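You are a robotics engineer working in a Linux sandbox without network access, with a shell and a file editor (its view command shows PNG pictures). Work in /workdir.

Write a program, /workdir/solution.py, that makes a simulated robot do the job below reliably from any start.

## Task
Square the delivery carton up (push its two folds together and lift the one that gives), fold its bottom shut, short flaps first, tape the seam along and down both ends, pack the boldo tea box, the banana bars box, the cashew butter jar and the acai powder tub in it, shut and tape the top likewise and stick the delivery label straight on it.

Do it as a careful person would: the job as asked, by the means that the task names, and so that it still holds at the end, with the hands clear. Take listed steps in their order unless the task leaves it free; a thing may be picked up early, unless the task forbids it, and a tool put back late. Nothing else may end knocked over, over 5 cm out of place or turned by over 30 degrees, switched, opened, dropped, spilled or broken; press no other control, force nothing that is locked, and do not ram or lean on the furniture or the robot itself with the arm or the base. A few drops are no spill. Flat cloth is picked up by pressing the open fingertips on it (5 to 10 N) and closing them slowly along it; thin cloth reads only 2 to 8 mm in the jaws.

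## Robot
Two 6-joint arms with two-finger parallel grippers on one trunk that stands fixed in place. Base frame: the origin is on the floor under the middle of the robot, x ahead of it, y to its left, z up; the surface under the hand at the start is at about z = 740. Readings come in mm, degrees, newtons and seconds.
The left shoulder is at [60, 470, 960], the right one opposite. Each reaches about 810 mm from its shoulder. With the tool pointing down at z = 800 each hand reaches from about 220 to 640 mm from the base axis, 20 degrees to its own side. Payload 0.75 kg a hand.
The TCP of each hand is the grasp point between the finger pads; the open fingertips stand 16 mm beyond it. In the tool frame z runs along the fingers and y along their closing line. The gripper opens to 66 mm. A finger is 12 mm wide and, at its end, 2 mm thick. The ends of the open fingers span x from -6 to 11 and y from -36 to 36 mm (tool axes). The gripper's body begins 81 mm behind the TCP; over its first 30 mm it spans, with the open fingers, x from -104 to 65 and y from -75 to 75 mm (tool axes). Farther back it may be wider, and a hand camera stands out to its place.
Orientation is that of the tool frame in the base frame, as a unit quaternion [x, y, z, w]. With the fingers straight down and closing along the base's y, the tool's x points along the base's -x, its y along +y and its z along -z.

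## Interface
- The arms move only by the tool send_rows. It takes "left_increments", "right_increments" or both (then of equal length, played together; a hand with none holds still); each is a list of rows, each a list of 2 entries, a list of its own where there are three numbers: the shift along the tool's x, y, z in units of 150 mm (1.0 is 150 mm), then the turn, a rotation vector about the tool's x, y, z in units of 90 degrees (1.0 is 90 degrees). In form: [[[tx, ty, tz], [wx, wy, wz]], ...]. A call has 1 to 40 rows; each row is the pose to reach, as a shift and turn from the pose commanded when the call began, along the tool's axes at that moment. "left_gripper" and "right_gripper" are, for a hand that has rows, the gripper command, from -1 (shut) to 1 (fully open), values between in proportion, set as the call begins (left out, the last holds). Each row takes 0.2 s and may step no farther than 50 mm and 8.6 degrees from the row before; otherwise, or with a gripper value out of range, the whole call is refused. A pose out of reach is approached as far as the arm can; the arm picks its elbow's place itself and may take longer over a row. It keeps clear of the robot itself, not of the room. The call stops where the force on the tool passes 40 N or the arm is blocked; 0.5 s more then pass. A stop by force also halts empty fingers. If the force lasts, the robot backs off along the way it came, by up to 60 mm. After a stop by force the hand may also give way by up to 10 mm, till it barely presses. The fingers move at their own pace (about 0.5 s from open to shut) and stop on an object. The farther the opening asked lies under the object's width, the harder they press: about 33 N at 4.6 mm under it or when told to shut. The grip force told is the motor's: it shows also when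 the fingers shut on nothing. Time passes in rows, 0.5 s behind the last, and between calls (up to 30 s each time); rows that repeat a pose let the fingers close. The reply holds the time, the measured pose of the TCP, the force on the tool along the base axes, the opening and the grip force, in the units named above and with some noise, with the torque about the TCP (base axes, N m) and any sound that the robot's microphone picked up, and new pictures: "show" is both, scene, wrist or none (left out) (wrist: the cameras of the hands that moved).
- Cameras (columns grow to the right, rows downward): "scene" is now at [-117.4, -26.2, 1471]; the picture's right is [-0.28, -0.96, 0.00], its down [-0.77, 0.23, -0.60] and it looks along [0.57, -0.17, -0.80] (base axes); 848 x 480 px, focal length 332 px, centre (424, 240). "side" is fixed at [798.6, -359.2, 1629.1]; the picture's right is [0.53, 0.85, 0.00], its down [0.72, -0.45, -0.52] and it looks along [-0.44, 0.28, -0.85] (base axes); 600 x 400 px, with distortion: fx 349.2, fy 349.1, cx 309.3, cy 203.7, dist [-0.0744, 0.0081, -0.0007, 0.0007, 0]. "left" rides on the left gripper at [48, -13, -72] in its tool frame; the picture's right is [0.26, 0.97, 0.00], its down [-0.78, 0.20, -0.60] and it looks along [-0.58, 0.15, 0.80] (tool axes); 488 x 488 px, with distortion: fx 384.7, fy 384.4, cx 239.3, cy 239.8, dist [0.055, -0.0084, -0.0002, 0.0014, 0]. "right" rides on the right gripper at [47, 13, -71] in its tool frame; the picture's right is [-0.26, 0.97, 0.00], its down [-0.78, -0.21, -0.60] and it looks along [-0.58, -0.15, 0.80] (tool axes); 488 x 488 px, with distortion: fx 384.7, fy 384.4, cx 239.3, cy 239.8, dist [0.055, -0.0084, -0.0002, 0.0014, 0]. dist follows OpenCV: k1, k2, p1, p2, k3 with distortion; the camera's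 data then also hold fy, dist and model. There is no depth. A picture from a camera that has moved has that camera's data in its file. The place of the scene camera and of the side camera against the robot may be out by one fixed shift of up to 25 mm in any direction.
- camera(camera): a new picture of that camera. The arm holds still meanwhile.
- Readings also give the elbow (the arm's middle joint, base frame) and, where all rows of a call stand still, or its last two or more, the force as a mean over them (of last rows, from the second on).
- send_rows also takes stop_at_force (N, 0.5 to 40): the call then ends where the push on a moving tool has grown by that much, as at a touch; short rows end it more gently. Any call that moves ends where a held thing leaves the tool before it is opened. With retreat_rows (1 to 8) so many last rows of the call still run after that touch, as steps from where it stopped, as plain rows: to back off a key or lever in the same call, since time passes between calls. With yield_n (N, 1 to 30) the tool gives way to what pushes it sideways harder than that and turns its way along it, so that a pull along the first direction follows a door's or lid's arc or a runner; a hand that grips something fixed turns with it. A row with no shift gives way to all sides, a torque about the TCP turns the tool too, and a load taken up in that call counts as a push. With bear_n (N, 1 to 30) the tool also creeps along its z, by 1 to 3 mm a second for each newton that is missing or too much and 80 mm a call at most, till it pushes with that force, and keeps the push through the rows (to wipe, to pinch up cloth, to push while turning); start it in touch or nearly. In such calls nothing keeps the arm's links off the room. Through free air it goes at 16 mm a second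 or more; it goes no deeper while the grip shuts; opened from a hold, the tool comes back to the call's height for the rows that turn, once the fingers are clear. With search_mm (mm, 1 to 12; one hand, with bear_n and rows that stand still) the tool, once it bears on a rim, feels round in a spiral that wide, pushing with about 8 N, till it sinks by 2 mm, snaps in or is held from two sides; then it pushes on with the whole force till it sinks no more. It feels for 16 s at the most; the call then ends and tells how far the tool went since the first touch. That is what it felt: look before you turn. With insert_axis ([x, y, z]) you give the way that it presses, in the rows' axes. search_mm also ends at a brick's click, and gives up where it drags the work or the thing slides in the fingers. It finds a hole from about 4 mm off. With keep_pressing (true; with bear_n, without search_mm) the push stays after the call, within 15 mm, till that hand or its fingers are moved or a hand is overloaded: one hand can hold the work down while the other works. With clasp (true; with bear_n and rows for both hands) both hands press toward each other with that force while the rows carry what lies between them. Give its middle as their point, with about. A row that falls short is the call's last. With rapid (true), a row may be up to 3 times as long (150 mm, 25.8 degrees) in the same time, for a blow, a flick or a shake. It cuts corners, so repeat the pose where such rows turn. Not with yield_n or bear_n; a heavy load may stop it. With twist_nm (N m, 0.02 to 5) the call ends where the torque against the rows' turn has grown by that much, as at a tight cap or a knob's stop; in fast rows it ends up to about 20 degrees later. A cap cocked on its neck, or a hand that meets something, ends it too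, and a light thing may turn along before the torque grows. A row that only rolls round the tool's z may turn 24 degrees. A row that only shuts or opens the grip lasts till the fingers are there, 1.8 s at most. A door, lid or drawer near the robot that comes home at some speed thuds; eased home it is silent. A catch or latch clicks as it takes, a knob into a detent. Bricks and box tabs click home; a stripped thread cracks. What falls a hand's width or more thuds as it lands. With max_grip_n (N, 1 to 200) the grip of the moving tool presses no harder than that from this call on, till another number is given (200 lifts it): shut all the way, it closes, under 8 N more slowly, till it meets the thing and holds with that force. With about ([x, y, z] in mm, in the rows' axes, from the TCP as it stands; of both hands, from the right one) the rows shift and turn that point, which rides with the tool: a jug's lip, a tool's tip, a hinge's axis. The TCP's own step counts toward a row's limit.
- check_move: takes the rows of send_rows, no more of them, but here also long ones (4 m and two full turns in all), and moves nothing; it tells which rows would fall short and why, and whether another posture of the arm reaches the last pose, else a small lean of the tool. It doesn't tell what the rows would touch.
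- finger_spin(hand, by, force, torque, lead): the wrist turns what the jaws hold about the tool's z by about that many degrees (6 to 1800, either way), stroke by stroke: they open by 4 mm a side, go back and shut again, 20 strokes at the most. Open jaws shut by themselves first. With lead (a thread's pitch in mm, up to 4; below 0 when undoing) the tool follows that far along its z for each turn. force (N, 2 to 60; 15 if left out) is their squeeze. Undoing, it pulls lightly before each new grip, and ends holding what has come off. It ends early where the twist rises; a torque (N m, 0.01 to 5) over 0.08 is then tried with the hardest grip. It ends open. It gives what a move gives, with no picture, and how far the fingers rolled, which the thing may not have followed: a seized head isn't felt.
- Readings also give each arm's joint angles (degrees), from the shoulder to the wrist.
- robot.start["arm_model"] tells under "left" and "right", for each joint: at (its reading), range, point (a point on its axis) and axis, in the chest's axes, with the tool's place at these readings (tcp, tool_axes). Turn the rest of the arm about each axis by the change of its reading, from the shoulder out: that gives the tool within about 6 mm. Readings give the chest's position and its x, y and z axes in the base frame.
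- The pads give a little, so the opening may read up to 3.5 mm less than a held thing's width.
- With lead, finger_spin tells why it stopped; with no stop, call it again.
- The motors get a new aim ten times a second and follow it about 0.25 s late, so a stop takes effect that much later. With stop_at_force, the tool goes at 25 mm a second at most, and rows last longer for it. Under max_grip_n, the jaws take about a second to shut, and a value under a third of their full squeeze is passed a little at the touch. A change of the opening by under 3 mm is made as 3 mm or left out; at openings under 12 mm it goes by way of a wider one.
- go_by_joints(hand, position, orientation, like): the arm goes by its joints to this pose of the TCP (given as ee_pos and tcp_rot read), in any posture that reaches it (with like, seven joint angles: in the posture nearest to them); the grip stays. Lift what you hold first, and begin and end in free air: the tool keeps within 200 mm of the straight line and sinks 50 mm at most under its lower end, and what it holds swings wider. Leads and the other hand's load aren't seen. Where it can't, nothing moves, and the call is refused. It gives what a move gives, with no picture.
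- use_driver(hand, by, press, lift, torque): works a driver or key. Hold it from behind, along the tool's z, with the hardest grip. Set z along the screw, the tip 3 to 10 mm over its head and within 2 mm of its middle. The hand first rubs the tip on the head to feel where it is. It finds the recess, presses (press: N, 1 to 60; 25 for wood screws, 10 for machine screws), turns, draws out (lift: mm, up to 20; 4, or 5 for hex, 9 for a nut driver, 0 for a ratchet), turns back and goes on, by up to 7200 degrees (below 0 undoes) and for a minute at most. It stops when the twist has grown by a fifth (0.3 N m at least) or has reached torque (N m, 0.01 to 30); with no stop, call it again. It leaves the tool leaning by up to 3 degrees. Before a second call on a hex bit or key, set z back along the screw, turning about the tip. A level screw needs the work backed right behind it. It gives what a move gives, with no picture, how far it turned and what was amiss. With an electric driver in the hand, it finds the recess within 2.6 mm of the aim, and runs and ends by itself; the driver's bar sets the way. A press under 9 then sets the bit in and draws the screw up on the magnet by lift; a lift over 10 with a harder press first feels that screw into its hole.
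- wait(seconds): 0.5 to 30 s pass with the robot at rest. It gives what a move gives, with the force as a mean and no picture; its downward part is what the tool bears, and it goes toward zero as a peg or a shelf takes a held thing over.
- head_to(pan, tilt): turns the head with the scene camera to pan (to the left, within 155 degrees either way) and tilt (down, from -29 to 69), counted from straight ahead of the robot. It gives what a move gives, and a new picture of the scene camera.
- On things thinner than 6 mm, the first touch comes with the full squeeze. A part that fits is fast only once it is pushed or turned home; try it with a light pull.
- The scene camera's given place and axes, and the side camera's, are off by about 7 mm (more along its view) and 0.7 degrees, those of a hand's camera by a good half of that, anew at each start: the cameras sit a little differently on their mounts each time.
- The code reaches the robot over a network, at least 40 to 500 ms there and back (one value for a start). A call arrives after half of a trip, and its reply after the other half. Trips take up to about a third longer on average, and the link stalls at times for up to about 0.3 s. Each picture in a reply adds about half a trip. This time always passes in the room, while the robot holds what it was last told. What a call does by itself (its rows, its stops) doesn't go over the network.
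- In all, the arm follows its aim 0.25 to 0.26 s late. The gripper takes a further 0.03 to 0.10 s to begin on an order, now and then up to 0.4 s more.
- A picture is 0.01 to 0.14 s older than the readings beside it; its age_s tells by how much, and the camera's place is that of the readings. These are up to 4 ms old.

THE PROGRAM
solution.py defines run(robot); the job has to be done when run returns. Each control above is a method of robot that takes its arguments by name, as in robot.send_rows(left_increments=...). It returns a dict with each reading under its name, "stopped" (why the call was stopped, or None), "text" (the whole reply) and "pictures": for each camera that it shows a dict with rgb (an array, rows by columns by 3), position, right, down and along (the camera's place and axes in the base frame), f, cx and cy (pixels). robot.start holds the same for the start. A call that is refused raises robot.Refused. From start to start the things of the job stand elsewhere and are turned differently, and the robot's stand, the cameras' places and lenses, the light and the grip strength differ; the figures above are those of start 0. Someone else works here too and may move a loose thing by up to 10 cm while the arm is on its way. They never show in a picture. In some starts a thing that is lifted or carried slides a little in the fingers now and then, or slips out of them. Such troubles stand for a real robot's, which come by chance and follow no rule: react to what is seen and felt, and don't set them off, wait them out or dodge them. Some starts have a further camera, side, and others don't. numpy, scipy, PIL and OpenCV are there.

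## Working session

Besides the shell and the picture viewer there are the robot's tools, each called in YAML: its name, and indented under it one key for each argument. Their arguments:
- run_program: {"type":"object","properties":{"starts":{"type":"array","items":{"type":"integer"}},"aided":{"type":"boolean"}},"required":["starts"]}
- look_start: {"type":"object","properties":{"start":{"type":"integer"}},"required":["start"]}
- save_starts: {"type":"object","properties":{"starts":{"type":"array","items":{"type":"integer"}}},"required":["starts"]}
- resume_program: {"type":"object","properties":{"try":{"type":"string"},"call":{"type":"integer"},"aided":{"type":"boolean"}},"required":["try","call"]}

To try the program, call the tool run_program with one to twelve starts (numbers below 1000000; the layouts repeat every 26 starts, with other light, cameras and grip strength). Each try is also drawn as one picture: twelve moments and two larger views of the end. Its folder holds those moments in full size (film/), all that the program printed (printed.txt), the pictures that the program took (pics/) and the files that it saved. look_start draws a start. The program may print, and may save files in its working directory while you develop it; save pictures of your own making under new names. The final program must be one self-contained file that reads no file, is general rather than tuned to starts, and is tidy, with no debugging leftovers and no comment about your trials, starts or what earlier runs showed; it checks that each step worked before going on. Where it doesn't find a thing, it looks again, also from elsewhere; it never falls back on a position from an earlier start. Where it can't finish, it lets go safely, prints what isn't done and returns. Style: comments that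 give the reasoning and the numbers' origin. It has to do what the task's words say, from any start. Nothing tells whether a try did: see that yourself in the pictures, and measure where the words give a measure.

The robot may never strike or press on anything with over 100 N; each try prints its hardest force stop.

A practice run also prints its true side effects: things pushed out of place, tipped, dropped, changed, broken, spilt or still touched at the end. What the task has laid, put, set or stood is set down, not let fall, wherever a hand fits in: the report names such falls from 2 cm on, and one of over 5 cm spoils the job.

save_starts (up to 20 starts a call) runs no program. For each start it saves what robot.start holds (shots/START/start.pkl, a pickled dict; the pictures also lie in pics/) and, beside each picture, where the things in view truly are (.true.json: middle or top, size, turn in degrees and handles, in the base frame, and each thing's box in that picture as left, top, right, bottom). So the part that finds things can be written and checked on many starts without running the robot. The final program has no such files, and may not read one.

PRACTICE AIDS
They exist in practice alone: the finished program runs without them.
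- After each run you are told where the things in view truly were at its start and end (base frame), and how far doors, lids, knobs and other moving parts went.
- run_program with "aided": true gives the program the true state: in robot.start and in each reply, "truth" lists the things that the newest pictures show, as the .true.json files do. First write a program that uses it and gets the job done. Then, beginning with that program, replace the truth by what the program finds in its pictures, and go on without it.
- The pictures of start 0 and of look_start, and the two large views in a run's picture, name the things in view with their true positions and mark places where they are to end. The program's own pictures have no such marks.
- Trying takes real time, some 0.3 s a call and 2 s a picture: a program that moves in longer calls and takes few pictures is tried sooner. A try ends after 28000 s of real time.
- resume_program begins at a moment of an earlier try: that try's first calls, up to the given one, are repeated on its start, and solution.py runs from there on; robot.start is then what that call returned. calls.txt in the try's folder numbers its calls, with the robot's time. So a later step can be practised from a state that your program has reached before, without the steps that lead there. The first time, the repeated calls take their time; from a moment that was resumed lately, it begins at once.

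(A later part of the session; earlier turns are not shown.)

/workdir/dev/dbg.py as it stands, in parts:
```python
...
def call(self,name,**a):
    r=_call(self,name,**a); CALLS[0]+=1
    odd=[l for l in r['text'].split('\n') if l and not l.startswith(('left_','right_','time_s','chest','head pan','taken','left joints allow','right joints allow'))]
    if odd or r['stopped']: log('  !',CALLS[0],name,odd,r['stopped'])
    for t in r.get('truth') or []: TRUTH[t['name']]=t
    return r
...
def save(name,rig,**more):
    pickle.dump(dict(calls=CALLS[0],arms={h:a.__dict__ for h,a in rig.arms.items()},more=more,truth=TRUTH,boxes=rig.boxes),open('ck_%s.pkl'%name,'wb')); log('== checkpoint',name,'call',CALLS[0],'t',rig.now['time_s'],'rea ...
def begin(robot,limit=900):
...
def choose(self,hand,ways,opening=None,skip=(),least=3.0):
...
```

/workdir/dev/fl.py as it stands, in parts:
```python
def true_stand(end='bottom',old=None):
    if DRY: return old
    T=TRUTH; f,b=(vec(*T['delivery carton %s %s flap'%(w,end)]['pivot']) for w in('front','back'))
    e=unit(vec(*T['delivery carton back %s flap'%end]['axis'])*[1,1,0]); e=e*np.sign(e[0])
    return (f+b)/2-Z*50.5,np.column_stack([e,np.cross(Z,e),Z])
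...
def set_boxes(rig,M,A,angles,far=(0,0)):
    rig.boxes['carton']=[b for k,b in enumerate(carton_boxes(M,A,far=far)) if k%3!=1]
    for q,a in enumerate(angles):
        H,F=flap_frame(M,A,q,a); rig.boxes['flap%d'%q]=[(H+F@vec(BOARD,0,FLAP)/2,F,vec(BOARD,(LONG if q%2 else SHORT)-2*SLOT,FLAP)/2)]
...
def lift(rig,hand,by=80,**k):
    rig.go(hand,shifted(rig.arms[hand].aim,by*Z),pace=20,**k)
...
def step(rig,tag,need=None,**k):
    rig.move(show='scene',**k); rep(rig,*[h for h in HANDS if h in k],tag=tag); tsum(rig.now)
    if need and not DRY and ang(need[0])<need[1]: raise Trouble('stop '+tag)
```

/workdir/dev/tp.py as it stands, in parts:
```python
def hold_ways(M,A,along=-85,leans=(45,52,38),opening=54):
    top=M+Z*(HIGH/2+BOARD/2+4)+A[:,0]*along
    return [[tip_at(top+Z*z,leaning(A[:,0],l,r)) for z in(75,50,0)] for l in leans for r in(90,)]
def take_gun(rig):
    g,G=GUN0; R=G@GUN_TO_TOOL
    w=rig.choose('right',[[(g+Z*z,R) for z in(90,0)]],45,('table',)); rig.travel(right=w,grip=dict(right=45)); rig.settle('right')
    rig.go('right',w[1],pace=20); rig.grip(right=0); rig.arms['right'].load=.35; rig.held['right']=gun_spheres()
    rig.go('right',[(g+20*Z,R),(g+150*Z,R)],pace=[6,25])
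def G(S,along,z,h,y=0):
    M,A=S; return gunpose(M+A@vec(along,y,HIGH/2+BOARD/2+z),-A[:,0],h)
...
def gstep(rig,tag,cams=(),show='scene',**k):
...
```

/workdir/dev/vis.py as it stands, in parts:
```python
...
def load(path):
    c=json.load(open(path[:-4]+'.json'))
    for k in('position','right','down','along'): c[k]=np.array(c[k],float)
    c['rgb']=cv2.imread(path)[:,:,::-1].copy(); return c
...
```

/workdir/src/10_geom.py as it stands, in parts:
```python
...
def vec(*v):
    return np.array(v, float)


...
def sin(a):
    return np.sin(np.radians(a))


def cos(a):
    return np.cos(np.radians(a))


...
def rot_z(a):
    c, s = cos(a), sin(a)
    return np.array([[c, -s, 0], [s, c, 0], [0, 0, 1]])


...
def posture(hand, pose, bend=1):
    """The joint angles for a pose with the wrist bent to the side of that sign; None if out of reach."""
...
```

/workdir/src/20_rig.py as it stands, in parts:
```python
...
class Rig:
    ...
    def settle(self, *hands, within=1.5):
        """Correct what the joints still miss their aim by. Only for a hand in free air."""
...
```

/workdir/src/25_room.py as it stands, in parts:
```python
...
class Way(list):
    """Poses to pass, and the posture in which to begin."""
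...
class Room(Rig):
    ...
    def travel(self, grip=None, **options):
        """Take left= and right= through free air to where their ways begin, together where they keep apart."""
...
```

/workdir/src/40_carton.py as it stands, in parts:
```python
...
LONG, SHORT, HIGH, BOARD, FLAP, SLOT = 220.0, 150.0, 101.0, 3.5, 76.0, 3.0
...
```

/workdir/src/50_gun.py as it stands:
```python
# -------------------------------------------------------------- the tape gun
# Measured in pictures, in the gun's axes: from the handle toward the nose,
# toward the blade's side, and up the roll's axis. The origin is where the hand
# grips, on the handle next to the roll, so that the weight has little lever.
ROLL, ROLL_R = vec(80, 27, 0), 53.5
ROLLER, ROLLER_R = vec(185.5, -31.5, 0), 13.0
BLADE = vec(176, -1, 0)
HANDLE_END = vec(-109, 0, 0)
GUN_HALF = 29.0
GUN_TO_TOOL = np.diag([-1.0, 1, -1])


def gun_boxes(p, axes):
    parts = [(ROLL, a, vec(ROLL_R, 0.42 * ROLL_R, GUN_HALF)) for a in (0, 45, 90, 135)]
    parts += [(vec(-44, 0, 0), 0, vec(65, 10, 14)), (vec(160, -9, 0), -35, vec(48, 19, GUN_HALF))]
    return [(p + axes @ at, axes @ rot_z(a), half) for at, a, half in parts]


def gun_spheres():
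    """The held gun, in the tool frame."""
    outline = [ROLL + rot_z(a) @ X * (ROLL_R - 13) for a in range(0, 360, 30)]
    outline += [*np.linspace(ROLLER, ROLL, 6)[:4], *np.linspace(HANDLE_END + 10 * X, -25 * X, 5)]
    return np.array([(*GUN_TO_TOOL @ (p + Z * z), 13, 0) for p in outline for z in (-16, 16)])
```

```bash
cd /workdir && cat dev/sq.py dev/e19.py dev/fl.py dev/f2.py dev/tp.py dev/e26.py; cat mk.sh dry.py pr.sh sh.py dev/tail.py; nproc; free -g
```

```text
def true_flat():
    a=vec(*TRUTH['delivery carton left wall']['pivot']); b=vec(*TRUTH['delivery carton back wall']['pivot']); e=unit((b-a)*[1,1,0]); C=a-e*40; C[2]=740
    return C,e
def square(rig,C,e):
    n=np.cross(Z,e); rig.boxes['carton']=[(C+75*e+6*Z,np.column_stack([e,n,Z]),vec(185,126,6))]
    P=lambda s,z:C+e*s+Z*z
    def F(a,lean,ds=0,dz=0):
        y=-e*cos(lean)+Z*sin(lean)
        return tip_at(P(111+150*cos(a)+ds,2.8+150*sin(a)+dz)+26*y,leaning(-e,lean))
    L=rig.choose('left',[[tip_at(P(s,z),leaning(rot_z(y)@e,44,r)) for s,z in((-125,40),(-120,1),(-112,1))] for y in(0,10,20,30,-10) for r in(0,180)],0,('table','carton'))
    RL=L[0][1]
    rig.travel(left=L,right=rig.choose('right',[[F(2,42,15,35),F(2,42),F(45,36),F(85,0)]],50,('table','carton')),grip=dict(left=0,right=50))
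    rig.move(left=L[1:3],right=[F(2,42,7),F(2,42)],pace=[15,4])
    rig.move(left=[L[2]]*4,right=[F(a,42) for a in(2,2,6,16)],pace=6,push=dict(left=e*28,right=-e*28),show='scene'); tsum(rig.now)
    if TRUTH['delivery carton left wall']['now']<10 and not DRY: raise Trouble('flat')
    for As,f in((((30,40),(45,36)),14),(((60,30),(80,20)),6)):
        u=-e*cos(As[1][0]*.4)-Z*sin(As[1][0]*.4)
        rig.move(left=[L[2]]*len(As),right=[F(*a) for a in As],pace=18,push=dict(left=e*f,right=u*f))
    rig.go('right',F(85,0,0,2),pace=8,push=-8*Z)
    rig.go('left',[tip_at(P(-140,40),RL),tip_at(P(-200,130),RL),tip_at(P(-270,200),RL)])
    rig.boxes['carton']=carton_boxes(P(0,78.5),np.column_stack([e,Z,-n]))
def true_flat():
    a=vec(*TRUTH['delivery carton left wall']['pivot']); b=vec(*TRUTH['delivery carton back wall']['pivot']); e=unit((b-a)*[1,1,0]); C=a-e*40; C[2]=740
    return C,e
def square(rig,C,e):
    n=np.cross(Z,e); rig.boxes['carton']=[(C+75*e+6*Z,np.column_stack([e,n,Z]),vec(185,126,6))]
    P=lambda s,z:C+e*s+Z*z
    def F(a,lean,ds=0,dz=0):
        y=-e*cos(lean)+Z*sin(lean)
        return tip_at(P(111+150*cos(a)+ds,2.8+150*sin(a)+dz)+26*y,leaning(-e,lean))
    L=rig.choose('left',[[tip_at(P(s,z),leaning(rot_z(y)@e,44,r)) for s,z in((-125,40),(-120,1),(-112,1))] for y in(0,10,20,30,-10) for r in(0,180)],0,('table','carton'))
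    RL=L[0][1]
    rig.travel(left=L,right=rig.choose('right',[[F(2,42,15,35),F(2,42),F(45,36),F(85,0)]],50,('table','carton')),grip=dict(left=0,right=50))
    rig.move(left=L[1:3],right=[F(2,42,7),F(2,42)],pace=[15,4])
    rig.move(left=[L[2]]*4,right=[F(a,42) for a in(2,2,6,16)],pace=6,push=dict(left=e*28,right=-e*28),show='scene'); tsum(rig.now)
    if TRUTH['delivery carton left wall']['now']<10 and not DRY: raise Trouble('flat')
    for As,f in((((30,40),(45,36)),14),(((60,30),(80,20)),6)):
        u=-e*cos(As[1][0]*.4)-Z*sin(As[1][0]*.4)
        rig.move(left=[L[2]]*len(As),right=[F(*a) for a in As],pace=18,push=dict(left=e*f,right=u*f))
    rig.go('right',F(85,0,0,2),pace=8,push=-8*Z)
    rig.go('left',[tip_at(P(-140,40),RL),tip_at(P(-200,130),RL),tip_at(P(-270,200),RL)])
    rig.boxes['carton']=carton_boxes(P(0,78.5),np.column_stack([e,Z,-n]))
def run(robot):
    rig,m=begin(robot)
    t=TRUTH['acai powder tub']; g=vec(*t['centre'])+Z*10; d=vec(598,-30,g[2])
    w=rig.choose('right',[[(p,leaning(rot_z(a)@X,l,r)) for p in(g+60*Z,g,g+20*Z,d+20*Z,d,d+70*Z)] for l in(40,45,50) for a in(40,25) for r in(90,-90)],66,('acai powder tub','table','leaflet'))
    rig.travel(right=w); rig.go('right',w[1],pace=25); rig.grip(right=0,force=24,rows=6); rig.go('right',w[2:5],pace=30); rig.grip(right=66); rig.go('right',w[5]); t['centre']=d-10*Z; true_room(rig)
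    C,e=true_flat(); c=C+75*e; d=vec(430,-160,740)-75*Y; D=tool(-Z,X)
    goto(rig,'right',tip_at(c+40*Z,D)); rig.go('right',[tip_at(c+10*Z,D),tip_at(d+10*Z,rot_z(2)@D)],pace=12,push=-10*Z); rig.go('right',tip_at(d+150*Z-100*Y,D),show='scene')
    C,e=(vec(430,-160,740),-Y) if DRY else true_flat(); log(C,e); square(rig,C,e); save('held',rig,C=C,e=e); n=np.cross(Z,e); C=C+e*4
    P=lambda s,z:C+e*s+Z*z
    V=lambda a,dz=0:tip_at(P(107-26+150*cos(a),5+150*sin(a)+dz),leaning(-e,0))
    rig.go('right',[V(a) for a in (90,100,115,128)],pace=15,push=-6*Z,show='scene'); tsum(rig.now); rep(rig,'right')
    rig.call('wait',seconds=20)
    rig.go('right',[V(115),V(100),V(90)],pace=12,push=-4*Z,show='scene'); tsum(rig.now)
    rig.go('right',[V(90,10),V(90,50)],pace=[2,20],show='scene'); tsum(rig.now)
    rig.call('wait',seconds=5); tsum(rig.call('camera',camera='scene'))
    save('square',rig)
    C,e=(C,e) if DRY else true_front(); n=np.cross(Z,e); a=90 if DRY else TRUTH['delivery carton left wall']['now']
    M=P(75*cos(a),78.5); A=np.column_stack([e,Z,-n]); rig.boxes['carton']=carton_boxes(M,A)
    g=P(75*cos(a),5.2+150*sin(a))-n*84
    ways=[]
    for az in(20,10,0,30):
        for up in(Z,-Z):
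            R=tool(rot_z(az)@n-0.1*Z,up); w=[tip_at(g-n*55,tool(rot_z(az)@n-0.4*Z,up)),tip_at(g,R)]
            for t,yaw,z in((0,0,110),(30,0,165),(60,-20,175),(95,-45,165),(95,-90,155),(92,-90,127)):
                T=rot_z(yaw)@turn(-e*t); w.append(tip_at(vec(*(M[:2]+(vec(420,-170)-M[:2])*t/92),740+z)+T@(g-M),T@R))
            ways.append(w)
    w=rig.choose('right',ways,40,('carton',))
    rig.travel(right=w,grip=dict(right=40),show='scene'); rig.go('right',w[1],pace=20); rig.grip(right=0,rows=4); rep(rig,'right')
    for k in range(2,8):
        rig.go('right',w[k],pace=25 if k<7 else 10,show='scene'); tsum(rig.now)
    rig.grip(right=40); rig.go('right',shifted(w[-1],80*Z),show='scene'); tsum(rig.now)
    save('flipped',rig)
def true_stand(end='bottom',old=None):
    if DRY: return old
    T=TRUTH; f,b=(vec(*T['delivery carton %s %s flap'%(w,end)]['pivot']) for w in('front','back'))
    e=unit(vec(*T['delivery carton back %s flap'%end]['axis'])*[1,1,0]); e=e*np.sign(e[0])
    return (f+b)/2-Z*50.5,np.column_stack([e,np.cross(Z,e),Z])
def flap_frame(M,A,quarter,a):
    """hinge, and axes (outer normal, along the hinge, toward the free edge)"""
    wall=A@rot_z(90*quarter); long=quarter%2
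    return M+wall@vec((SHORT if long else LONG)/2,0,HIGH/2-BOARD*(1-long)),wall@rot_y(-a)
def set_boxes(rig,M,A,angles,far=(0,0)):
    rig.boxes['carton']=[b for k,b in enumerate(carton_boxes(M,A,far=far)) if k%3!=1]
    for q,a in enumerate(angles):
        H,F=flap_frame(M,A,q,a); rig.boxes['flap%d'%q]=[(H+F@vec(BOARD,0,FLAP)/2,F,vec(BOARD,(LONG if q%2 else SHORT)-2*SLOT,FLAP)/2)]
def fold(rig,hand,M,A,quarter,pinch,upto,along=0,leans=(0,10,-10,20,-20),r=55,opening=30,start=0,keep=False,end=0):
    ways=[]; A2=np.arange(pinch,upto,18.)[1:].tolist()+[upto]
    for lean,last in itertools.product(leans,(8,-8)):
        for roll in(1,-1):
            def at(a,b,gap,lean,up=0):
                H,F=flap_frame(M,A,quarter,a); G=flap_frame(M,A,quarter,b)[1]
                R=tool(G@vec(0,sin(lean),-cos(lean)),roll*G[:,0])
                return tip_at(H+F@vec(BOARD,along,r)-G[:,0]*gap/2+up*Z,R)
            k=lambda a:np.clip((95-a)/(95-pinch),0,1)
            ways.append([at(0,12*(pinch>0),3.5,lean,45)]+[at(a,a+6*(pinch>0),3.5,lean) for a in np.linspace(0,pinch,4)]+[at(pinch,pinch*.8,opening,lean)]+[at(a,pinch*.8*k(a)+end*(1-k(a)),opening,lean if keep else lean*k(a)+last*(1-k(a))) for a in A2])
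    w=rig.choose(hand,ways,opening,('flap%d'%quarter,)+(('flap0','flap2','flap3') if quarter%2 else ()),least=-7)
    rig.travel(**{hand:w},grip={hand:opening}); rig.go(hand,w[1],pace=20)
    if pinch:
        rig.grip(**{hand:0},rows=3)
        rig.go(hand,w[2:5],pace=10,show='scene'); rep(rig,hand); tsum(rig.now)
        rig.grip(**{hand:opening},rows=2)
    rig.go(hand,w[5:],pace=10,show='scene'); rep(rig,hand); tsum(rig.now)
    return w
def lift(rig,hand,by=80,**k):
    rig.go(hand,shifted(rig.arms[hand].aim,by*Z),pace=20,**k)
def hook_ways(M,A,quarter,upto,along=0,leans=(0,8,-8,16,-16),end=10,start=0,r_end=54):
    ways=[]
    for lean in leans:
        for roll in(1,-1):
            def at(a,out=0,down=0):
                H,F=flap_frame(M,A,quarter,a); b=np.interp(a,(48,95),(25,end)); G=flap_frame(M,A,quarter,b)[1]
                p=H+F@vec(BOARD,along,FLAP-down)-flap_frame(M,A,quarter,max(a,48))[1]@vec(0,0,FLAP-np.interp(a,(80,110),(54,r_end)))+G[:,0]*2
                return tip_at(p+out*flap_frame(M,A,quarter,0)[1][:,0],tool(G@vec(0,sin(lean),-cos(lean)),roll*G[:,0]))
            ways.append([at(start,15,-35),at(start,15),at(start)]+[at(a,0,np.interp(a,(0,25,50),(5,4,0))) for a in np.r_[np.arange(start+3,upto,15.),upto]])
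    return ways
def ang(name): return 0 if DRY else TRUTH['delivery carton %s flap'%name]['now']
def vee_ways(M,A,quarter,along,upto=92,start=0,leans=(45,52,38),yaws=(0,12,-12),opening=56,r0=62):
    ways=[]; inward=-flap_frame(M,A,quarter,0)[1][:,0]
    for lean,yaw,roll in itertools.product(leans,yaws,(0,180)):
        R=leaning(rot_z(yaw)@inward,lean); end=(opening+2)*cos(lean)*cos(yaw)-BOARD-1
        def at(a,off=0):
            H,F=flap_frame(M,A,quarter,a)
            return tip_at(H+F@vec(BOARD+1+off,along,min(r0,(end+4.5*cos(a))/max(sin(a),.1)))-R[:,1]*(opening/2+1),R@rot_z(roll))
        ways.append([at(start,25)]+[at(a) for a in np.linspace(start,upto,7)])
    return ways
def pinch_ways(M,A,quarter,pinch,upto,along=0,leans=(0,10,-10,20,-20),r=55,r_end=None,opening=30,keep=False,end=0):
    ways=[]; A2=np.linspace(pinch,upto,7)[1:]
    for lean,last,roll in itertools.product(leans,(4,-4),(1,-1)):
        def at(a,b,gap,lean,up=0):
            H,F=flap_frame(M,A,quarter,a); G=flap_frame(M,A,quarter,b)[1]
            return tip_at(H+F@vec(BOARD,along,np.interp(a,(50,90),(r,r_end or r)))-G[:,0]*gap/2+up*Z,tool(G@vec(0,sin(lean),-cos(lean)),roll*G[:,0]))
        k=lambda a:np.clip((95-a)/(95-pinch),0,1)
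        ways.append([at(0,12*(pinch>0),3.5,lean,45)]+[at(a,a+6*(pinch>0),3.5,lean) for a in np.linspace(0,pinch,4)]+[at(pinch,pinch*.8,opening,lean)]+[at(a,pinch*.8*k(a)+end*(1-k(a)),opening,lean if keep else lean*k(a)+last*(1-k(a))) for a in A2])
    return ways
def step(rig,tag,need=None,**k):
    rig.move(show='scene',**k); rep(rig,*[h for h in HANDS if h in k],tag=tag); tsum(rig.now)
    if need and not DRY and ang(need[0])<need[1]: raise Trouble('stop '+tag)
def overfold(rig,C,e):
    n=np.cross(Z,e); C=C+e*4; P=lambda s,z:C+e*s+Z*z
    V=lambda a,dz=0:tip_at(P(107-26+150*cos(a),5+150*sin(a)+dz),leaning(-e,0))
    rig.go('right',[V(a) for a in (90,100,115,128,135)],pace=15,push=-6*Z,show='scene'); tsum(rig.now); rep(rig,'right')
    rig.call('wait',seconds=10)
    rig.go('right',[V(120),V(105),V(90)],pace=12,push=-4*Z)
    rig.go('right',[V(90,10),V(90,50)],pace=[2,20],show='scene'); tsum(rig.now)
def flip(rig):
    C,e=(vec(425,-167,740),-Y) if DRY else true_front(); n=np.cross(Z,e); a=87 if DRY else TRUTH['delivery carton left wall']['now']
    P=lambda s,z:C+e*s+Z*z
    M=P(75*cos(a),78.5); A=np.column_stack([e,Z,-n]); rig.boxes['carton']=carton_boxes(M,A)
    g=P(75*cos(a),5.2+150*sin(a))-n*84; ways=[]
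    for az in(20,10,0,30):
        for up in(Z,-Z):
            R=tool(rot_z(az)@n-0.1*Z,up); w=[tip_at(g-n*55,tool(rot_z(az)@n-0.4*Z,up)),tip_at(g,R)]
            for t,yaw,z in((0,0,110),(30,0,165),(60,-20,175),(90,-55,165),(90,-112,155),(89,-112,126)):
                T=rot_z(yaw)@turn(-e*t); w.append(tip_at(vec(*(M[:2]+(vec(435,-125)-M[:2])*t/90),740+z)+T@(g-M),T@R))
            ways.append(w)
    w=rig.choose('right',ways,40,('carton',))
    rig.travel(right=w,grip=dict(right=40)); rig.go('right',w[1],pace=20); rig.grip(right=0,rows=4)
    rig.go('right',w[2:],pace=[25]*5+[8])
    rig.grip(right=40); rig.go('right',shifted(w[-1],80*Z),show='scene'); tsum(rig.now)
    return true_stand(old=(vec(442,-122,866),rot_z(-19)))
def astride_ways(M,A,opening=45,leans=(45,52,38,60)):
    ways=[]
    for lean,roll in itertools.product(leans,(90,-90)):
        R=leaning(A[:,0],lean,roll); Rb=turn(A[:,0]*-8)@R
        def short(a,r,off=0,out=9):
            H,F=flap_frame(M,A,2,a); return tip_at(H+F@vec(BOARD+4+off,0,r)+A[:,1]*(SHORT/2+BOARD+out-opening/2),R if a<70 else Rb)
        def long(a,off=0,up=0):
            H,F=flap_frame(M,A,1,a); return tip_at(H+F@vec(BOARD/2+off,0,54)-A[:,0]*85-A[:,1]*opening/2+Z*4,R)
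        ways.append([short(0,-15,25,-30),short(0,-15,2,-30),short(0,-15,12,-30),short(0,58,12)]+[short(a,r) for a,r in((0,58),(15,58),(30,56),(48,52),(65,46),(80,40))]+[short(98,38,0,2),long(0,2)]+[long(a) for a in(15,30,45,60,75,90)])
    return ways
def far_ways(M,A,opening=44,deep=47):
    ways=[]
    for y,tilt,lean,roll in itertools.product((30,20,38),(15,22,8),(0,8),(0,180)):
        H=flap_frame(M,A,0,0)[0]
        def at(x,z,t,l):
            R=turn(A[:,0]*t)@leaning(A[:,0],l); return tip_at(H+A@vec(x,y,z)+R[:,1]*(opening/2+2),R@rot_z(roll))
        ways.append([at(20,95,35,lean+8),at(16,58,30,lean+5),at(3,58,30,lean+5),at(-18,54,26,lean),at(-33,42,22,lean),at(-36,22,tilt,lean),at(-36,0,tilt,0),at(-38,-15,tilt,0),at(-41,-deep,tilt,0)])
    return ways
def shorts(rig,S):
    set_boxes(rig,*S,(0,0,0,0)); e=S[1][:,0]
    L=rig.choose('left',astride_ways(*S),45,('flap0','flap1','flap2','flap3','carton','right'))
    R=rig.choose('right',far_ways(*S),44,('flap0','carton','left'),least=0)
    rig.travel(left=L,right=R,grip=dict(left=45,right=44))
    rig.move(left=L[1],right=R[1],pace=20)
    step(rig,'a',('left bottom',25),right=R[2:5],left=[L[1]]*3,pace=10,push=dict(right=-8*e,left=8*e))
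    step(rig,'a2',('left bottom',80),right=R[5:7],left=[L[1]]*2,pace=10,push=dict(right=-6*Z))
    step(rig,'b',('left bottom',120),right=R[7:],left=L[2:4],pace=15)
    step(rig,'c',('right bottom',15),left=L[4:8],right=[R[-1]]*4,pace=10,push=dict(right=-7*e-6*Z,left=11*e))
    step(rig,'d',('right bottom',84),left=L[8:11],right=[R[-1]]*3,pace=10,push=dict(left=-8*Z,right=-6*Z))
    rig.call('wait',seconds=4)
    rig.go('right',R[7:2:-1]+[R[0]],pace=20,show='scene'); tsum(rig.now)
    S=true_stand(old=S); set_boxes(rig,*S,(80,0,90,0))
    return S,L
def longs(rig,S,L):
    L=astride_ways(*S)[1][6:]
    n=S[1][:,1]
    R=rig.choose('right',vee_ways(*S,3,-72,90,r0=62,opening=52),52,('flap3','flap2','flap0','carton','left'))
    rig.travel(right=R,grip=dict(right=52))
    step(rig,'e',('back bottom',15),right=R[1:4],left=[L[4]]*3,pace=10,push=dict(right=10*n,left=-7*n))
    step(rig,'e2',('back bottom',35),right=R[4:6],left=[L[4]]*2,pace=10,push=dict(right=5*n-8*Z,left=-3*n))
    step(rig,'f',('back bottom',80),right=R[6:],left=[L[4]]*2,pace=10,push=dict(right=-14*Z))
    save('three',rig,S=S)
    rig.go('left',L[5],pace=20)
    step(rig,'g',('front bottom',15),left=L[6:9],right=[R[-1]]*3,pace=10,push=dict(left=-10*n,right=6*n-14*Z))
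    step(rig,'h',('front bottom',80),left=L[9:],right=[R[-1]]*3,pace=10,push=dict(left=-16*Z,right=-10*Z))
    rig.go('right',shifted(R[-1],-60*R[-1][1][:,2]),show='scene'); tsum(rig.now); S=true_stand(old=S); set_boxes(rig,*S,(90,)*4)
    return S
def hold_ways(M,A,along=-85,leans=(45,52,38),opening=54):
    top=M+Z*(HIGH/2+BOARD/2+4)+A[:,0]*along
    return [[tip_at(top+Z*z,leaning(A[:,0],l,r)) for z in(75,50,0)] for l in leans for r in(90,)]
def take_gun(rig):
    g,G=GUN0; R=G@GUN_TO_TOOL
    w=rig.choose('right',[[(g+Z*z,R) for z in(90,0)]],45,('table',)); rig.travel(right=w,grip=dict(right=45)); rig.settle('right')
    rig.go('right',w[1],pace=20); rig.grip(right=0); rig.arms['right'].load=.35; rig.held['right']=gun_spheres()
    rig.go('right',[(g+20*Z,R),(g+150*Z,R)],pace=[6,25])
def G(S,along,z,h,y=0):
    M,A=S; return gunpose(M+A@vec(along,y,HIGH/2+BOARD/2+z),-A[:,0],h)
def gun_true(rig):
    t=TRUTH['green tape gun']; p,R=rig.pose('right'); Gm=R@GUN_TO_TOOL; c,h=vec(*t['centre']),vec(*t['handles'][0])
    d=Gm.T@(c-h); twist=atan2(d[1],np.hypot(d[0],d[2]))-atan2(18,93); droop=atan2(-d[2],d[0]); A=Gm@rot_y(droop)@rot_z(twist)
    return c+A@vec(140.5,-49.5,0),twist,droop,A
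def carton_true(end='bottom'):
    T=TRUTH; g=lambda w,k='pivot':vec(*T['delivery carton %s %s flap'%(w,end)][k])
    e=unit(g('back','axis')); e=e*np.sign(e[0]); n=g('front')-g('back'); n=unit(n-e*(n@e)); n=n*np.sign(np.cross(e,n)[2])
    return (g('front')+g('back'))/2+BOARD/2*Z,np.column_stack([e,n,np.cross(e,n)])
END=['bottom']
def gstep(rig,tag,cams=(),show='scene',**k):
    rig.move(show=show,**k)
    if DRY: return
    T=list(rig.now['truth'])
    for c in cams: T+=rig.call('camera',camera=c)['truth']
    O,A=carton_true(END[0]); r,tw,dr,_=gun_true(rig); p,R=rig.pose('right'); r0=p+R@GUN_TO_TOOL@ROLLER; pa,Ra=rig.arms['right'].aim
    log(tag,'#%d'%CALLS[0],'aim',I(A.T@(pa+Ra@GUN_TO_TOOL@ROLLER-O)),'hand',I(A.T@(r0-O)),'true',I(A.T@(r-O)),'tw %.0f dr %.0f'%(tw,dr),'F',I(A.T@rig.now['right_ft_force']),'Mz %.2f'%(R[:,2]@rig.now['right_moment']),'o',rig.opening('right'),'| C',I(O),I(turn_of(A)),'Lmiss',I(A.T@rig.miss('left')),'flaps',I([ang('front '+END[0]),ang('back '+END[0])]))
    for t in T:
        if 'tape' in t['name'] and 'gun' not in t['name']: log('   TAPE',t)
def run(robot):
    rig,m=begin(robot,1800); S=m['S']; rig.held['right']=gun_spheres(); E=LONG/2+BOARD+13; e=S[1][:,0]; L=rig.arms['left'].aim
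    rig.go('left',L,push=-26*Z)
    for k,(h,f) in enumerate(((95,16),(95,22),(105,10),(115,10),(115,16),(115,22))):
        gstep(rig,'h%d f%d'%(h,f),right=[G(S,E-6,-56+k*4,h,-3),G(S,E-6,-52+k*4,h,-3)],pace=8,push=dict(right=-f*e))
        if 'rip' in rig.now['text'].replace('grip',''): break
    for z in(-20,-5): gstep(rig,'z%d'%z,right=G(S,E-6,z,h,-3),pace=5,push=dict(right=-f*e+2*Z))
    gstep(rig,'on',right=[G(S,E-4,10,h),G(S,108,14,105),G(S,100,10,100)],pace=5,push=dict(right=-3*Z))
    gstep(rig,'top',('side',),right=G(S,0,10,100),pace=12,push=dict(right=-10*Z))
    save('half',rig,S=S)
#!/bin/sh
# mk.sh "experiment.py ..." [checkpoint.pkl]
cd /workdir; cat src/*.py dev/dbg.py $1 dev/tail.py > solution.py
if [ -n "$2" ]; then python3 -c "
import base64,zlib,pickletools,re
b=open('$2','rb').read(); open('solution.py','a').write('\nRESUME=%r\n'%base64.b64encode(zlib.compress(b)))"; grep "checkpoint $(basename $2 .pkl | cut -c4-) " $(dirname $2)/log.txt; fi
python3 -m py_compile solution.py
#!/usr/bin/env python3
"""dry.py [start]: runs solution.py on an ideal fake robot (no physics) to catch planning errors"""
import sys,os,pickle,json,glob,numpy as np
s=int(sys.argv[1]) if len(sys.argv)>1 else 0
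G={'__name__':'sol','DRY':True}; exec(compile(open('/workdir/solution.py').read(),'solution.py','exec'),G)
os.makedirs('/tmp/dry',exist_ok=True); os.chdir('/tmp/dry'); open('log.txt','w').close()
class Fake:
    class Refused(Exception): pass
    def __init__(self):
        self.start=pickle.load(open(f'/workdir/shots/{s}/start.pkl','rb'))
        self.start['truth']=[t for f in glob.glob(f'/workdir/shots/{s}/pics/*.true.json') for t in json.load(open(f))['things']]; self.t=0
    def __getattr__(self,name):
        def f(**a):
            r=dict(self.start,truth=[],text='',stopped=None); rig=G['RIG'][0]
            self.t+=.8+.2*len(a.get('left_increments') or a.get('right_increments') or [])+a.get('seconds',0)
            for h in G['HANDS']:
                if h+'_gripper' in a: self.start[h+'_opening']=r[h+'_opening']=33*(a[h+'_gripper']+1)
                if rig.arms[h].q is None: continue
                q=rig.arms[h].q-rig.arms[h].zero; p,R=G['forward'](h,q)
                r[h+'_ee_pos']=p; r[h+'_tcp_rot']=G['Rotation'].from_matrix(R).as_quat(); r[h+'_joint angles']=np.insert(q,2,0)
            r['time_s']=self.t; return r
        return f
for n in('rep','tips','tsum','gtrue'): G[n]=lambda *a,**k:None
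G['run'](Fake()); print(open('log.txt').read())
#!/bin/sh
cat $(ls -d /workdir/runs/* | sort -V | tail -1)/log.txt
#!/usr/bin/env python3
"""sh.py pattern [cols] [scale] [crop x0,y0,x1,y1] : montage of the last run's pictures -> v/a.png"""
import sys,glob,os,cv2,numpy as np
sys.path.insert(0,'/workdir/dev'); from vis import grid
run=os.environ.get('RUN') or sorted(glob.glob('/workdir/runs/*'),key=lambda d:int(os.path.basename(d).split('_')[0]))[-1]
fs=[]
for p in sys.argv[1].split(','): fs+=sorted(glob.glob(f'{run}/pics/{p}.png'))
n=int(sys.argv[2]) if len(sys.argv)>2 else 4; k=float(sys.argv[3]) if len(sys.argv)>3 else 1
ims=[]
for f in fs:
    a=cv2.imread(f)
    if len(sys.argv)>4 and ('scene' in f or 'side' in f): x0,y0,x1,y1=map(int,sys.argv[4].split(',')); a=a[y0:y1,x0:x1]
    if 'left' in f or 'right' in f: a=a[::-1,::-1]
    a=cv2.resize(a,None,fx=k,fy=k,interpolation=cv2.INTER_CUBIC if k>1 else cv2.INTER_AREA)
    cv2.putText(a,os.path.basename(f)[:-4],(4,14),0,.5,(255,0,255),1); ims.append(a)
cv2.imwrite('/workdir/v/a.png',grid(ims,min(n,len(ims)))); print(run,len(ims))

_run=run
def run(robot):
    try: _run(robot)
    except Exception: log(''.join(traceback.format_exc().splitlines(True)[-1:]+[l for l in traceback.format_exc().splitlines(True) if "File" in l][-5:]))
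    log('END calls',CALLS[0],'real',round(time.time()-T0))
2
               total        used        free      shared  buff/cache   available
Mem:               3           0           3           0           0           3
Swap:              0           0           0
```

```bash
cd /workdir && ./pr.sh; ls runs/049_start0 runs/049_start0/pics runs/049_start0/film; cat runs/049_start0/printed.txt | tail -30
```

```text
  ! 72 send_rows ['heard: rip'] None
h95 f16 #72 aim [122,-5,-54] hand [118,8,-54] true [126,4,-53] tw 2 dr -0 F [18,8,-10] Mz -0.67 o 21.8 | C [450,-132,920] [0,-1,-14] Lmiss [0,0,-3] flaps [89,90]
z-20 #73 aim [124,-5,-24] hand [118,6,-24] true [127,4,-23] tw 2 dr 0 F [8,1,-11] Mz -0.62 o 21.8 | C [448,-132,921] [0,-1,-14] Lmiss [0,0,-3] flaps [90,90]
z-5 #74 aim [126,-5,-12] hand [117,7,-10] true [127,4,-9] tw 2 dr -0 F [7,2,-11] Mz -0.56 o 21.8 | C [447,-132,922] [0,-2,-14] Lmiss [0,0,-3] flaps [90,90]
on #75 aim [100,-2,10] hand [110,-7,9] true [115,-9,11] tw 1 dr 0 F [19,7,-4] Mz -0.22 o 21.7 | C [452,-132,919] [0,0,-14] Lmiss [0,0,-4] flaps [89,90]
  ! 76 send_rows ['heard: snap, rip, rip'] None
top #77 aim [0,-1,10] hand [-4,-2,11] true [-2,-6,13] tw -0 dr -0 F [12,5,0] Mz 0.32 o 21.7 | C [452,-132,919] [0,0,-14] Lmiss [0,0,-4] flaps [90,90]
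== checkpoint half call 77 t 183.1 real 38
END calls 77 real 38
runs/049_start0:
calls.txt
ck_half.pkl
film
film.png
log.txt
pics
printed.txt
solution.py

runs/049_start0/film:
00_171s.png
01_174s.png
02_174s.png
03_176s.png
04_176s.png
05_177s.png
06_177s.png
07_181s.png
08_181s.png
09_183s.png
10_183s.png
11_183s.png

runs/049_start0/pics:
106_scene.json
106_scene.png
107_scene.json
107_scene.png
108_scene.json
108_scene.png
109_scene.json
109_scene.png
110_scene.json
110_scene.png
111_side.json
111_side.png
```

View /workdir/runs/049_start0/film.png

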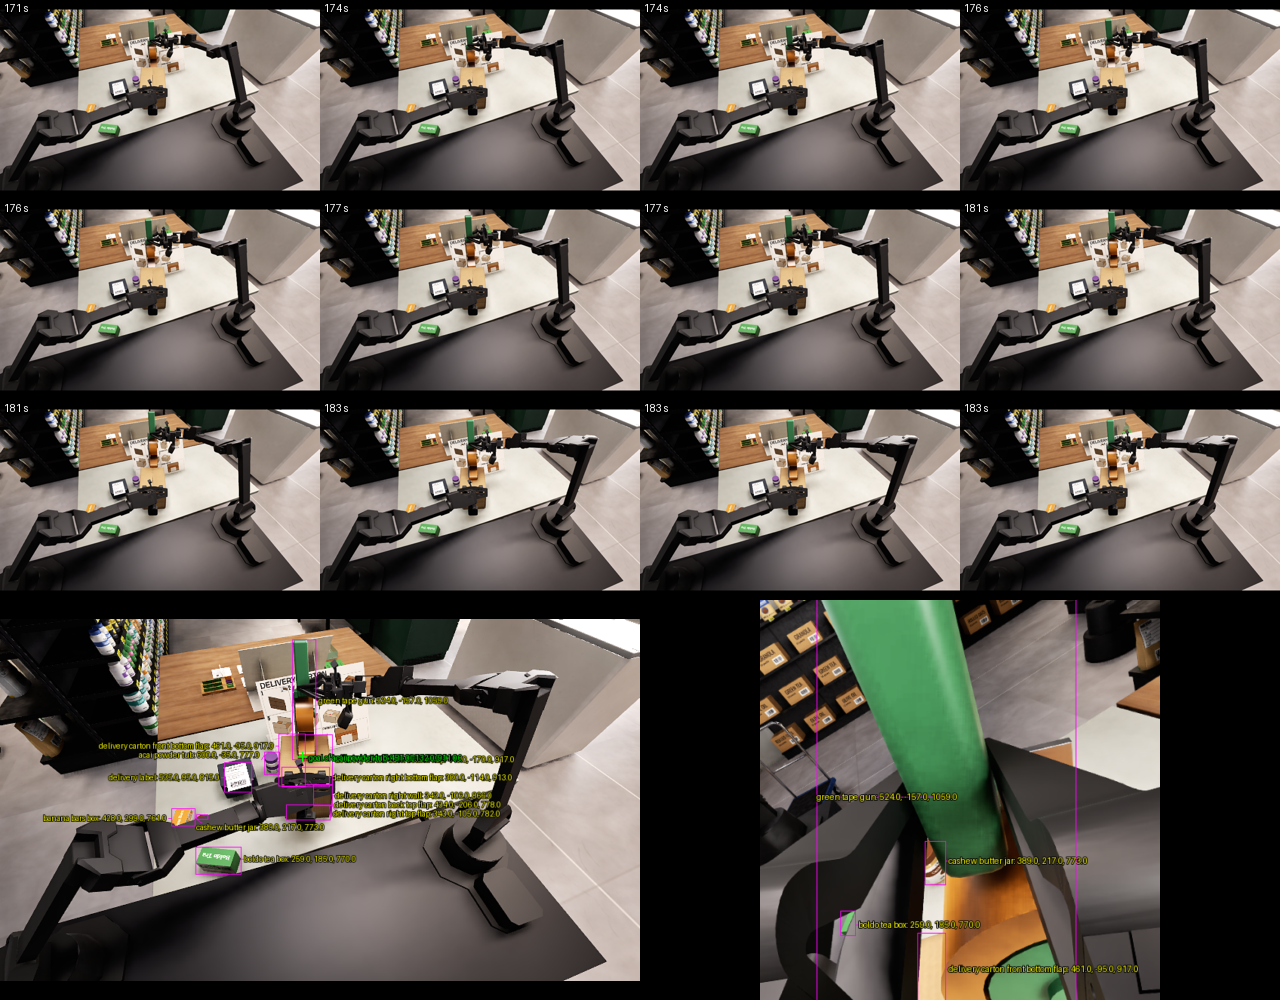

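```bash
cd /workdir
cat > /tmp/r.py <<'E'
import glob
exec(''.join(open(f).read() for f in sorted(glob.glob('/workdir/src/*.py'))))
np.set_printoptions(precision=0,suppress=True)
def gunpose(roller,T,h,off=ROLLER):
    u=-(T*cos(h)+Z*sin(h)); a=np.cross(Z,T); w=np.cross(a,u)
    return roller-u*off[0]-w*off[1]-a*off[2],np.column_stack([-u,w,-a])
for c,az in(((452,-134),-14),((452,-134),-35),((452,-134),-55),((500,-134),-45),((420,-180),-45)):
  for top in(919,848):
    e=rot_z(az)@X; O=vec(*c,top)
    for b in(1,-1):
        s=''
        for al,z in((135,-55),(126,13),(0,13),(-126,13),(-130,-55)):
            hs=[h for h in range(-20,160,5) if posture('right',gunpose(O+e*al+Z*z,-e,h),b) is not None]
            s+=' %s..%s(%d)'%(hs[0],hs[-1],len(hs)) if hs else ' none'
        print(c,az,top,b,s,posture('right',gunpose(O,-e,70),b))
E
python3 /tmp/r.py
```

```text
(452, -134) -14 919 1  -20..115(28) -20..115(28) -20..155(36) 30..155(26) 35..155(25) [ 26.   5. 115. 113.  56.  33.]
(452, -134) -14 919 -1  -20..115(26) -20..115(26) -20..155(34) -20..155(34) -20..155(34) [  26.    5.  115.  -67.  -56. -147.]
(452, -134) -14 848 1  -20..115(28) -20..120(29) -20..155(36) 30..155(26) 35..155(25) [ 26.  13. 120. 120.  62.  19.]
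(452, -134) -14 848 -1  -20..115(26) -20..120(27) -20..155(34) -20..155(34) -10..155(32) [  26.   13.  120.  -60.  -62. -161.]
(452, -134) -35 919 1  -20..155(36) -20..155(36) -20..155(31) -20..155(33) -20..155(33) [ 38.  -0. 122. 149.  35.   6.]
(452, -134) -35 919 -1  -20..155(34) -20..155(34) -20..155(35) -20..155(35) -20..155(34) None
(452, -134) -35 848 1  -20..155(36) -20..155(36) -20..155(30) -20..155(33) -20..155(31) [ 38.   9. 127. 156.  48.  -4.]
(452, -134) -35 848 -1  -20..155(33) -20..155(34) -20..155(34) -20..155(34) -20..155(34) None
(452, -134) -55 919 1  -20..155(32) -20..155(33) -20..155(33) -20..130(31) -20..130(31) [  50.    2.  119. -152.   34.  -43.]
(452, -134) -55 919 -1  -20..155(34) -20..155(34) -20..155(34) -20..155(34) -20..155(34) [ 50.   2. 119.  28. -34. 137.]
(452, -134) -55 848 1  -20..155(30) -20..155(31) -20..155(32) -20..125(30) -10..125(28) [  50.   10.  125. -159.   47.  -35.]
(452, -134) -55 848 -1  -20..155(33) -20..155(34) -20..155(34) -20..155(34) -10..155(32) [ 50.  10. 125.  21. -47. 145.]
(500, -134) -45 919 1  20..155(28) 20..155(28) -20..155(33) -20..155(33) -20..155(32) [ 39.   6. 114. 167.  30.  -9.]
(500, -134) -45 919 -1  -20..155(34) -20..155(34) -20..155(34) -20..155(34) -20..155(34) [ 39.   6. 114. -13. -30. 171.]
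(500, -134) -45 848 1  20..155(28) 25..155(27) -20..155(32) -20..155(32) -20..155(31) [ 39.  14. 119. 170.  43. -13.]
(500, -134) -45 848 -1  -20..155(34) -20..155(34) -20..155(34) -20..155(34) -20..155(34) [ 39.  14. 119. -10. -43. 167.]
(420, -180) -45 919 1  30..155(26) 30..155(26) -20..155(33) -20..155(33) -20..155(32) None
(420, -180) -45 919 -1  -20..155(35) -20..155(34) -20..155(35) -20..155(34) -20..155(34) [ 42. -10. 132.  -6. -33. 165.]
(420, -180) -45 848 1  30..155(26) 35..155(25) -20..155(33) -20..155(33) -20..155(32) None
(420, -180) -45 848 -1  -20..155(34) -20..155(34) -20..155(35) -20..155(34) -20..155(34) [ 42.   1. 138.  -5. -49. 163.]
```

```bash
cd /workdir && python3 - <<'E'
import re
s=open('src/50_gun.py').read().replace("GUN_TO_TOOL = np.diag([-1.0, 1, -1])","GUN_TO_TOOL = np.diag([1.0, -1, -1])  # this way round the wrist's roll is in mid-range while taping")
open('src/50_gun.py','w').write(s)
s=open('dev/dbg.py').read().replace("np.column_stack([-u,w,-a])","np.column_stack([u,w,a])@GUN_TO_TOOL")
open('dev/dbg.py','w').write(s)
E
cat > dev/e27.py <<'E'
def run(robot):
    rig,m=begin(robot,1800); S=m['S']; E=LONG/2+BOARD+13; e=S[1][:,0]
    lift(rig,'left',70)
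    L=rig.choose('left',hold_ways(*S,along=-25),54,('flap0','flap1','flap2','flap3','carton'))
    rig.travel(left=L,grip=dict(left=54)); rig.settle('left')
    step(rig,'hold',('front bottom',80),left=L[1:],pace=10,push=dict(left=-26*Z))
    take_gun(rig); S=true_stand(old=S); set_boxes(rig,*S,(90,)*4)
    w=Way([G(S,E+20,-52,110)],posture('right',G(S,E+20,-52,110),-1))
    rig.travel(right=w); rig.settle('right'); gstep(rig,'ready',right=w[0])
    save('gun',rig,S=S)
E
./mk.sh "dev/fl.py dev/tp.py dev/e27.py" runs/045_start0/ck_shut.pkl && ./dry.py
python3 - <<'E'
import json,glob,numpy as np
for s in range(26):
    T={t['name']:t for f in glob.glob(f'/workdir/shots/{s}/pics/*.true.json') for t in json.load(open(f))['things']}
    g=[t for n,t in T.items() if 'gun' in n]
    if g: c=g[0]['centre']; print(s,g[0]['name'],c,g[0]['yaw'],round(g[0]['yaw']-np.degrees(np.arctan2(c[1]+470,c[0]-100))),end=' | ')
E
```

```text
== checkpoint shut call 57 t 141.0 real 99
  gaps left 0 of 3 []
['x', 'x', 'x']
sol.Trouble: the left hand has no room or reach for its next move
  File "solution.py", line 797, in run
  File "solution.py", line 787, in run
  File "solution.py", line 666, in choose
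  File "solution.py", line 468, in choose

END calls 58 real 0

9 green tape gun [538.0, -516.0, 769.0] 16.0 22 | 22 green tape gun [325.0, -679.0, 769.0] -8.0 35 | 23 green tape gun [401.0, -657.0, 769.0] 9.0 41 | 
```

```bash
cd /workdir && sed -i 's/hold_ways(\*S,along=-25)/[[tip_at(S[0]+Z*(HIGH\/2+BOARD\/2+4+z)-e*25,leaning(rot_z(-y)@e,l,90)) for z in(75,50,0)] for y in(10,20,30) for l in(45,52)]/' dev/e27.py && sed -i 's/grip=dict(left=54)/grip=dict(left=60)/' dev/e27.py && ./mk.sh "dev/fl.py dev/tp.py dev/e27.py" runs/045_start0/ck_shut.pkl && ./dry.py
```

```text
== checkpoint shut call 57 t 141.0 real 99
  chose left [5] of 6 gap 45 [  62.   40.   53.  -22.   38. -152.]
  chose right [0] of 1 gap 7 [-22.  18. 106.   0.  56. 145.]
== checkpoint gun call 68 t 31.6 real 1
END calls 68 real 1
```

resume_program:
  try: "045_start0"
  call: 57
  aided: true

```text
start 0: the program ran to its end; ended at 176 s after 15 calls; force stops 0; side effects: ord carton back bottom is still touched; ord carton front bottom is still touched; ord gun is still touched; picture: runs/050_start0/film.png
truly, at the start (base frame, mm): boldo tea box middle [259.0, 185.0, 770.0], turned 67.0 degrees; delivery carton inside top [339.0, -188.0, 818.0], turned -92.0 degrees; banana bars box middle [415.0, 50.0, 761.0], turned -15.0 degrees; cashew butter jar middle [389.0, 217.0, 773.0], turned 52.0 degrees; acai powder tub middle [558.0, -55.0, 777.0], turned 93.0 degrees; delivery label middle [535.0, 95.0, 815.0], turned -87.0 degrees; label feeder middle [561.0, 96.0, 777.0], turned -87.0 degrees; delivery carton back wall middle [379.0, -339.0, 751.0], turned to 178.0 degrees (shut 90.0, open 0.0); delivery carton back top flap middle [467.0, -342.0, 751.0], turned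 to 0.0 degrees (shut 90.0, open 0.0); delivery carton back bottom flap middle [290.0, -336.0, 751.0], turned to 0.0 degrees (shut 90.0, open 0.0); delivery carton left bottom flap middle [300.0, -152.0, 748.0], turned to 0.0 degrees (shut 90.0, open 0.0); delivery carton left wall middle [385.0, -154.0, 748.0], turned to 2.0 degrees (shut 90.0, open 0.0); delivery carton front top flap middle [472.0, -193.0, 742.0], turned to 0.0 degrees (shut 90.0, open 0.0); delivery carton front bottom flap middle [295.0, -187.0, 742.0], turned to 0.0 degrees (shut 90.0, open 0.0); delivery carton left top flap middle [470.0, -157.0, 748.0], turned to 0.0 degrees (shut 90.0, open 0.0); leaflet middle [736.0, -259.0, 873.0], turned -87.0 degrees
truly, at the end (base frame, mm): delivery carton middle [472.0, -56.0, 866.0], turned 166.0 degrees; boldo tea box middle [259.0, 185.0, 770.0], turned 67.0 degrees; delivery carton inside top [453.0, -131.0, 911.0], turned 166.0 degrees; banana bars box middle [428.0, 299.0, 761.0], turned -15.0 degrees; cashew butter jar middle [389.0, 217.0, 773.0], turned 52.0 degrees; acai powder tub middle [600.0, -35.0, 777.0], turned 92.0 degrees; delivery label middle [535.0, 95.0, 815.0], turned -87.0 degrees; delivery carton right bottom flap middle [382.0, -112.0, 913.0], turned to 90.0 degrees (shut 90.0, open 0.0); delivery carton front bottom flap middle [462.0, -93.0, 917.0], turned to 90.1 degrees (shut 90.0, open 0.0); delivery carton back bottom flap middle [444.0, -168.0, 917.0], turned to 90.3 degrees (shut 90.0, open 0.0); green tape gun middle [689.0, -196.0, 988.0], turned 160.0 degrees; delivery carton right wall middle [345.0, -103.0, 866.0], turned to 90.3 degrees (shut 90.0, open 0.0); delivery carton left bottom flap middle [524.0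, -149.0, 913.0], turned to 90.0 degrees (shut 90.0, open 0.0); delivery carton back wall middle [434.0, -205.0, 866.0], turned to 89.7 degrees (shut 90.0, open 0.0); delivery carton left wall middle [561.0, -159.0, 866.0], turned to 90.3 degrees (shut 90.0, open 0.0); delivery carton right top flap middle [345.0, -103.0, 782.0], turned to 0.0 degrees (shut 90.0, open 0.0)
truly, parts that move: delivery carton back wall turns from 90 (shut) to 0 (open) degrees: 178 at the start, 88.4 to 178 on the way, 89.7 at the end; delivery carton back top flap turns from 90 (shut) to 0 (open) degrees: 0 at the start, 0 to 4.3 on the way, 0.1 at the end; delivery carton back bottom flap turns from 90 (shut) to 0 (open) degrees: 0 at the start, 0 to 90.3 on the way, 90.3 at the end; delivery carton left bottom flap turns from 90 (shut) to 0 (open) degrees: 0 at the start, 0 to 90 on the way, 90 at the end; delivery carton left wall turns from 90 (shut) to 0 (open) degrees: 2 at the start, 2 to 91.6 on the way, 90.3 at the end; delivery carton front top flap turns from 90 (shut) to 0 (open) degrees: 0 at the start, 0 to 0 on the way, 0 at the end; delivery carton front bottom flap turns from 90 (shut) to 0 (open) degrees: 0 at the start, 0 to 90.1 on the way, 90.1 at the end; delivery carton left top flap turns from 90 (shut) to 0 (open) degrees: 0 at the start, 0 to 0 on the way, 0 at the end
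```

```bash
cd /workdir && ./pr.sh
```

```text
  hold L #62 t153 miss [3,5,-4] F [2,-4,20] o 59.7
  TRUE  in[453, -131, 911] y166 C[472, -56, 866] y166 tilt90 W=90 B:l90,r90,f89,b90 T:l?,r0,f?,b0 
ready #72 aim [147,0,-52] hand [152,-3,-47] true [153,0,-48] tw 0 dr 2 F [9,4,-11] Mz 0.04 o 21.7 | C [453,-130,919] [0,0,-14] Lmiss [1,6,-4] flaps [90,90]
== checkpoint gun call 72 t 175.6 real 91
END calls 72 real 91
```

```bash
cd /workdir && cat > dev/e26.py <<'E'
def run(robot):
    rig,m=begin(robot,1800); S=m['S']; rig.held['right']=gun_spheres(); E=LONG/2+BOARD+13; e=S[1][:,0]; L=rig.arms['left'].aim
    h=110
    for k,f in enumerate((8,14,20,26)):
        gstep(rig,'h%d f%d'%(h,f),right=[G(S,E-4,-58+k*2,h),G(S,E-4,-55+k*2,h)],pace=8,push=dict(right=-f*e))
        if 'rip' in rig.now['text'].replace('grip',''): break
    f+=6
    for z in(-40,-25,-10): gstep(rig,'z%d'%z,right=G(S,E-4,z,h),pace=5,push=dict(right=-f*e+2*Z))
    gstep(rig,'edge',('side',),right=[G(S,E-4,2,h),G(S,E-8,11,h)],pace=4,push=dict(right=-f*e*.7))
    gstep(rig,'on',right=[G(S,110,14,105),G(S,100,12,100)],pace=5,push=dict(right=-3*Z-8*e))
    for al in(80,55,30): gstep(rig,'top',right=G(S,al,11,100),pace=8,push=dict(right=-10*Z))
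    rig.call('camera',camera='side')
    save('half',rig,S=S)
E
./mk.sh "dev/fl.py dev/tp.py dev/e26.py" runs/050_start0/ck_gun.pkl && ./dry.py
```

```text
== checkpoint gun call 72 t 175.6 real 91
== checkpoint half call 85 t 20.000000000000004 real 0
END calls 85 real 0
```

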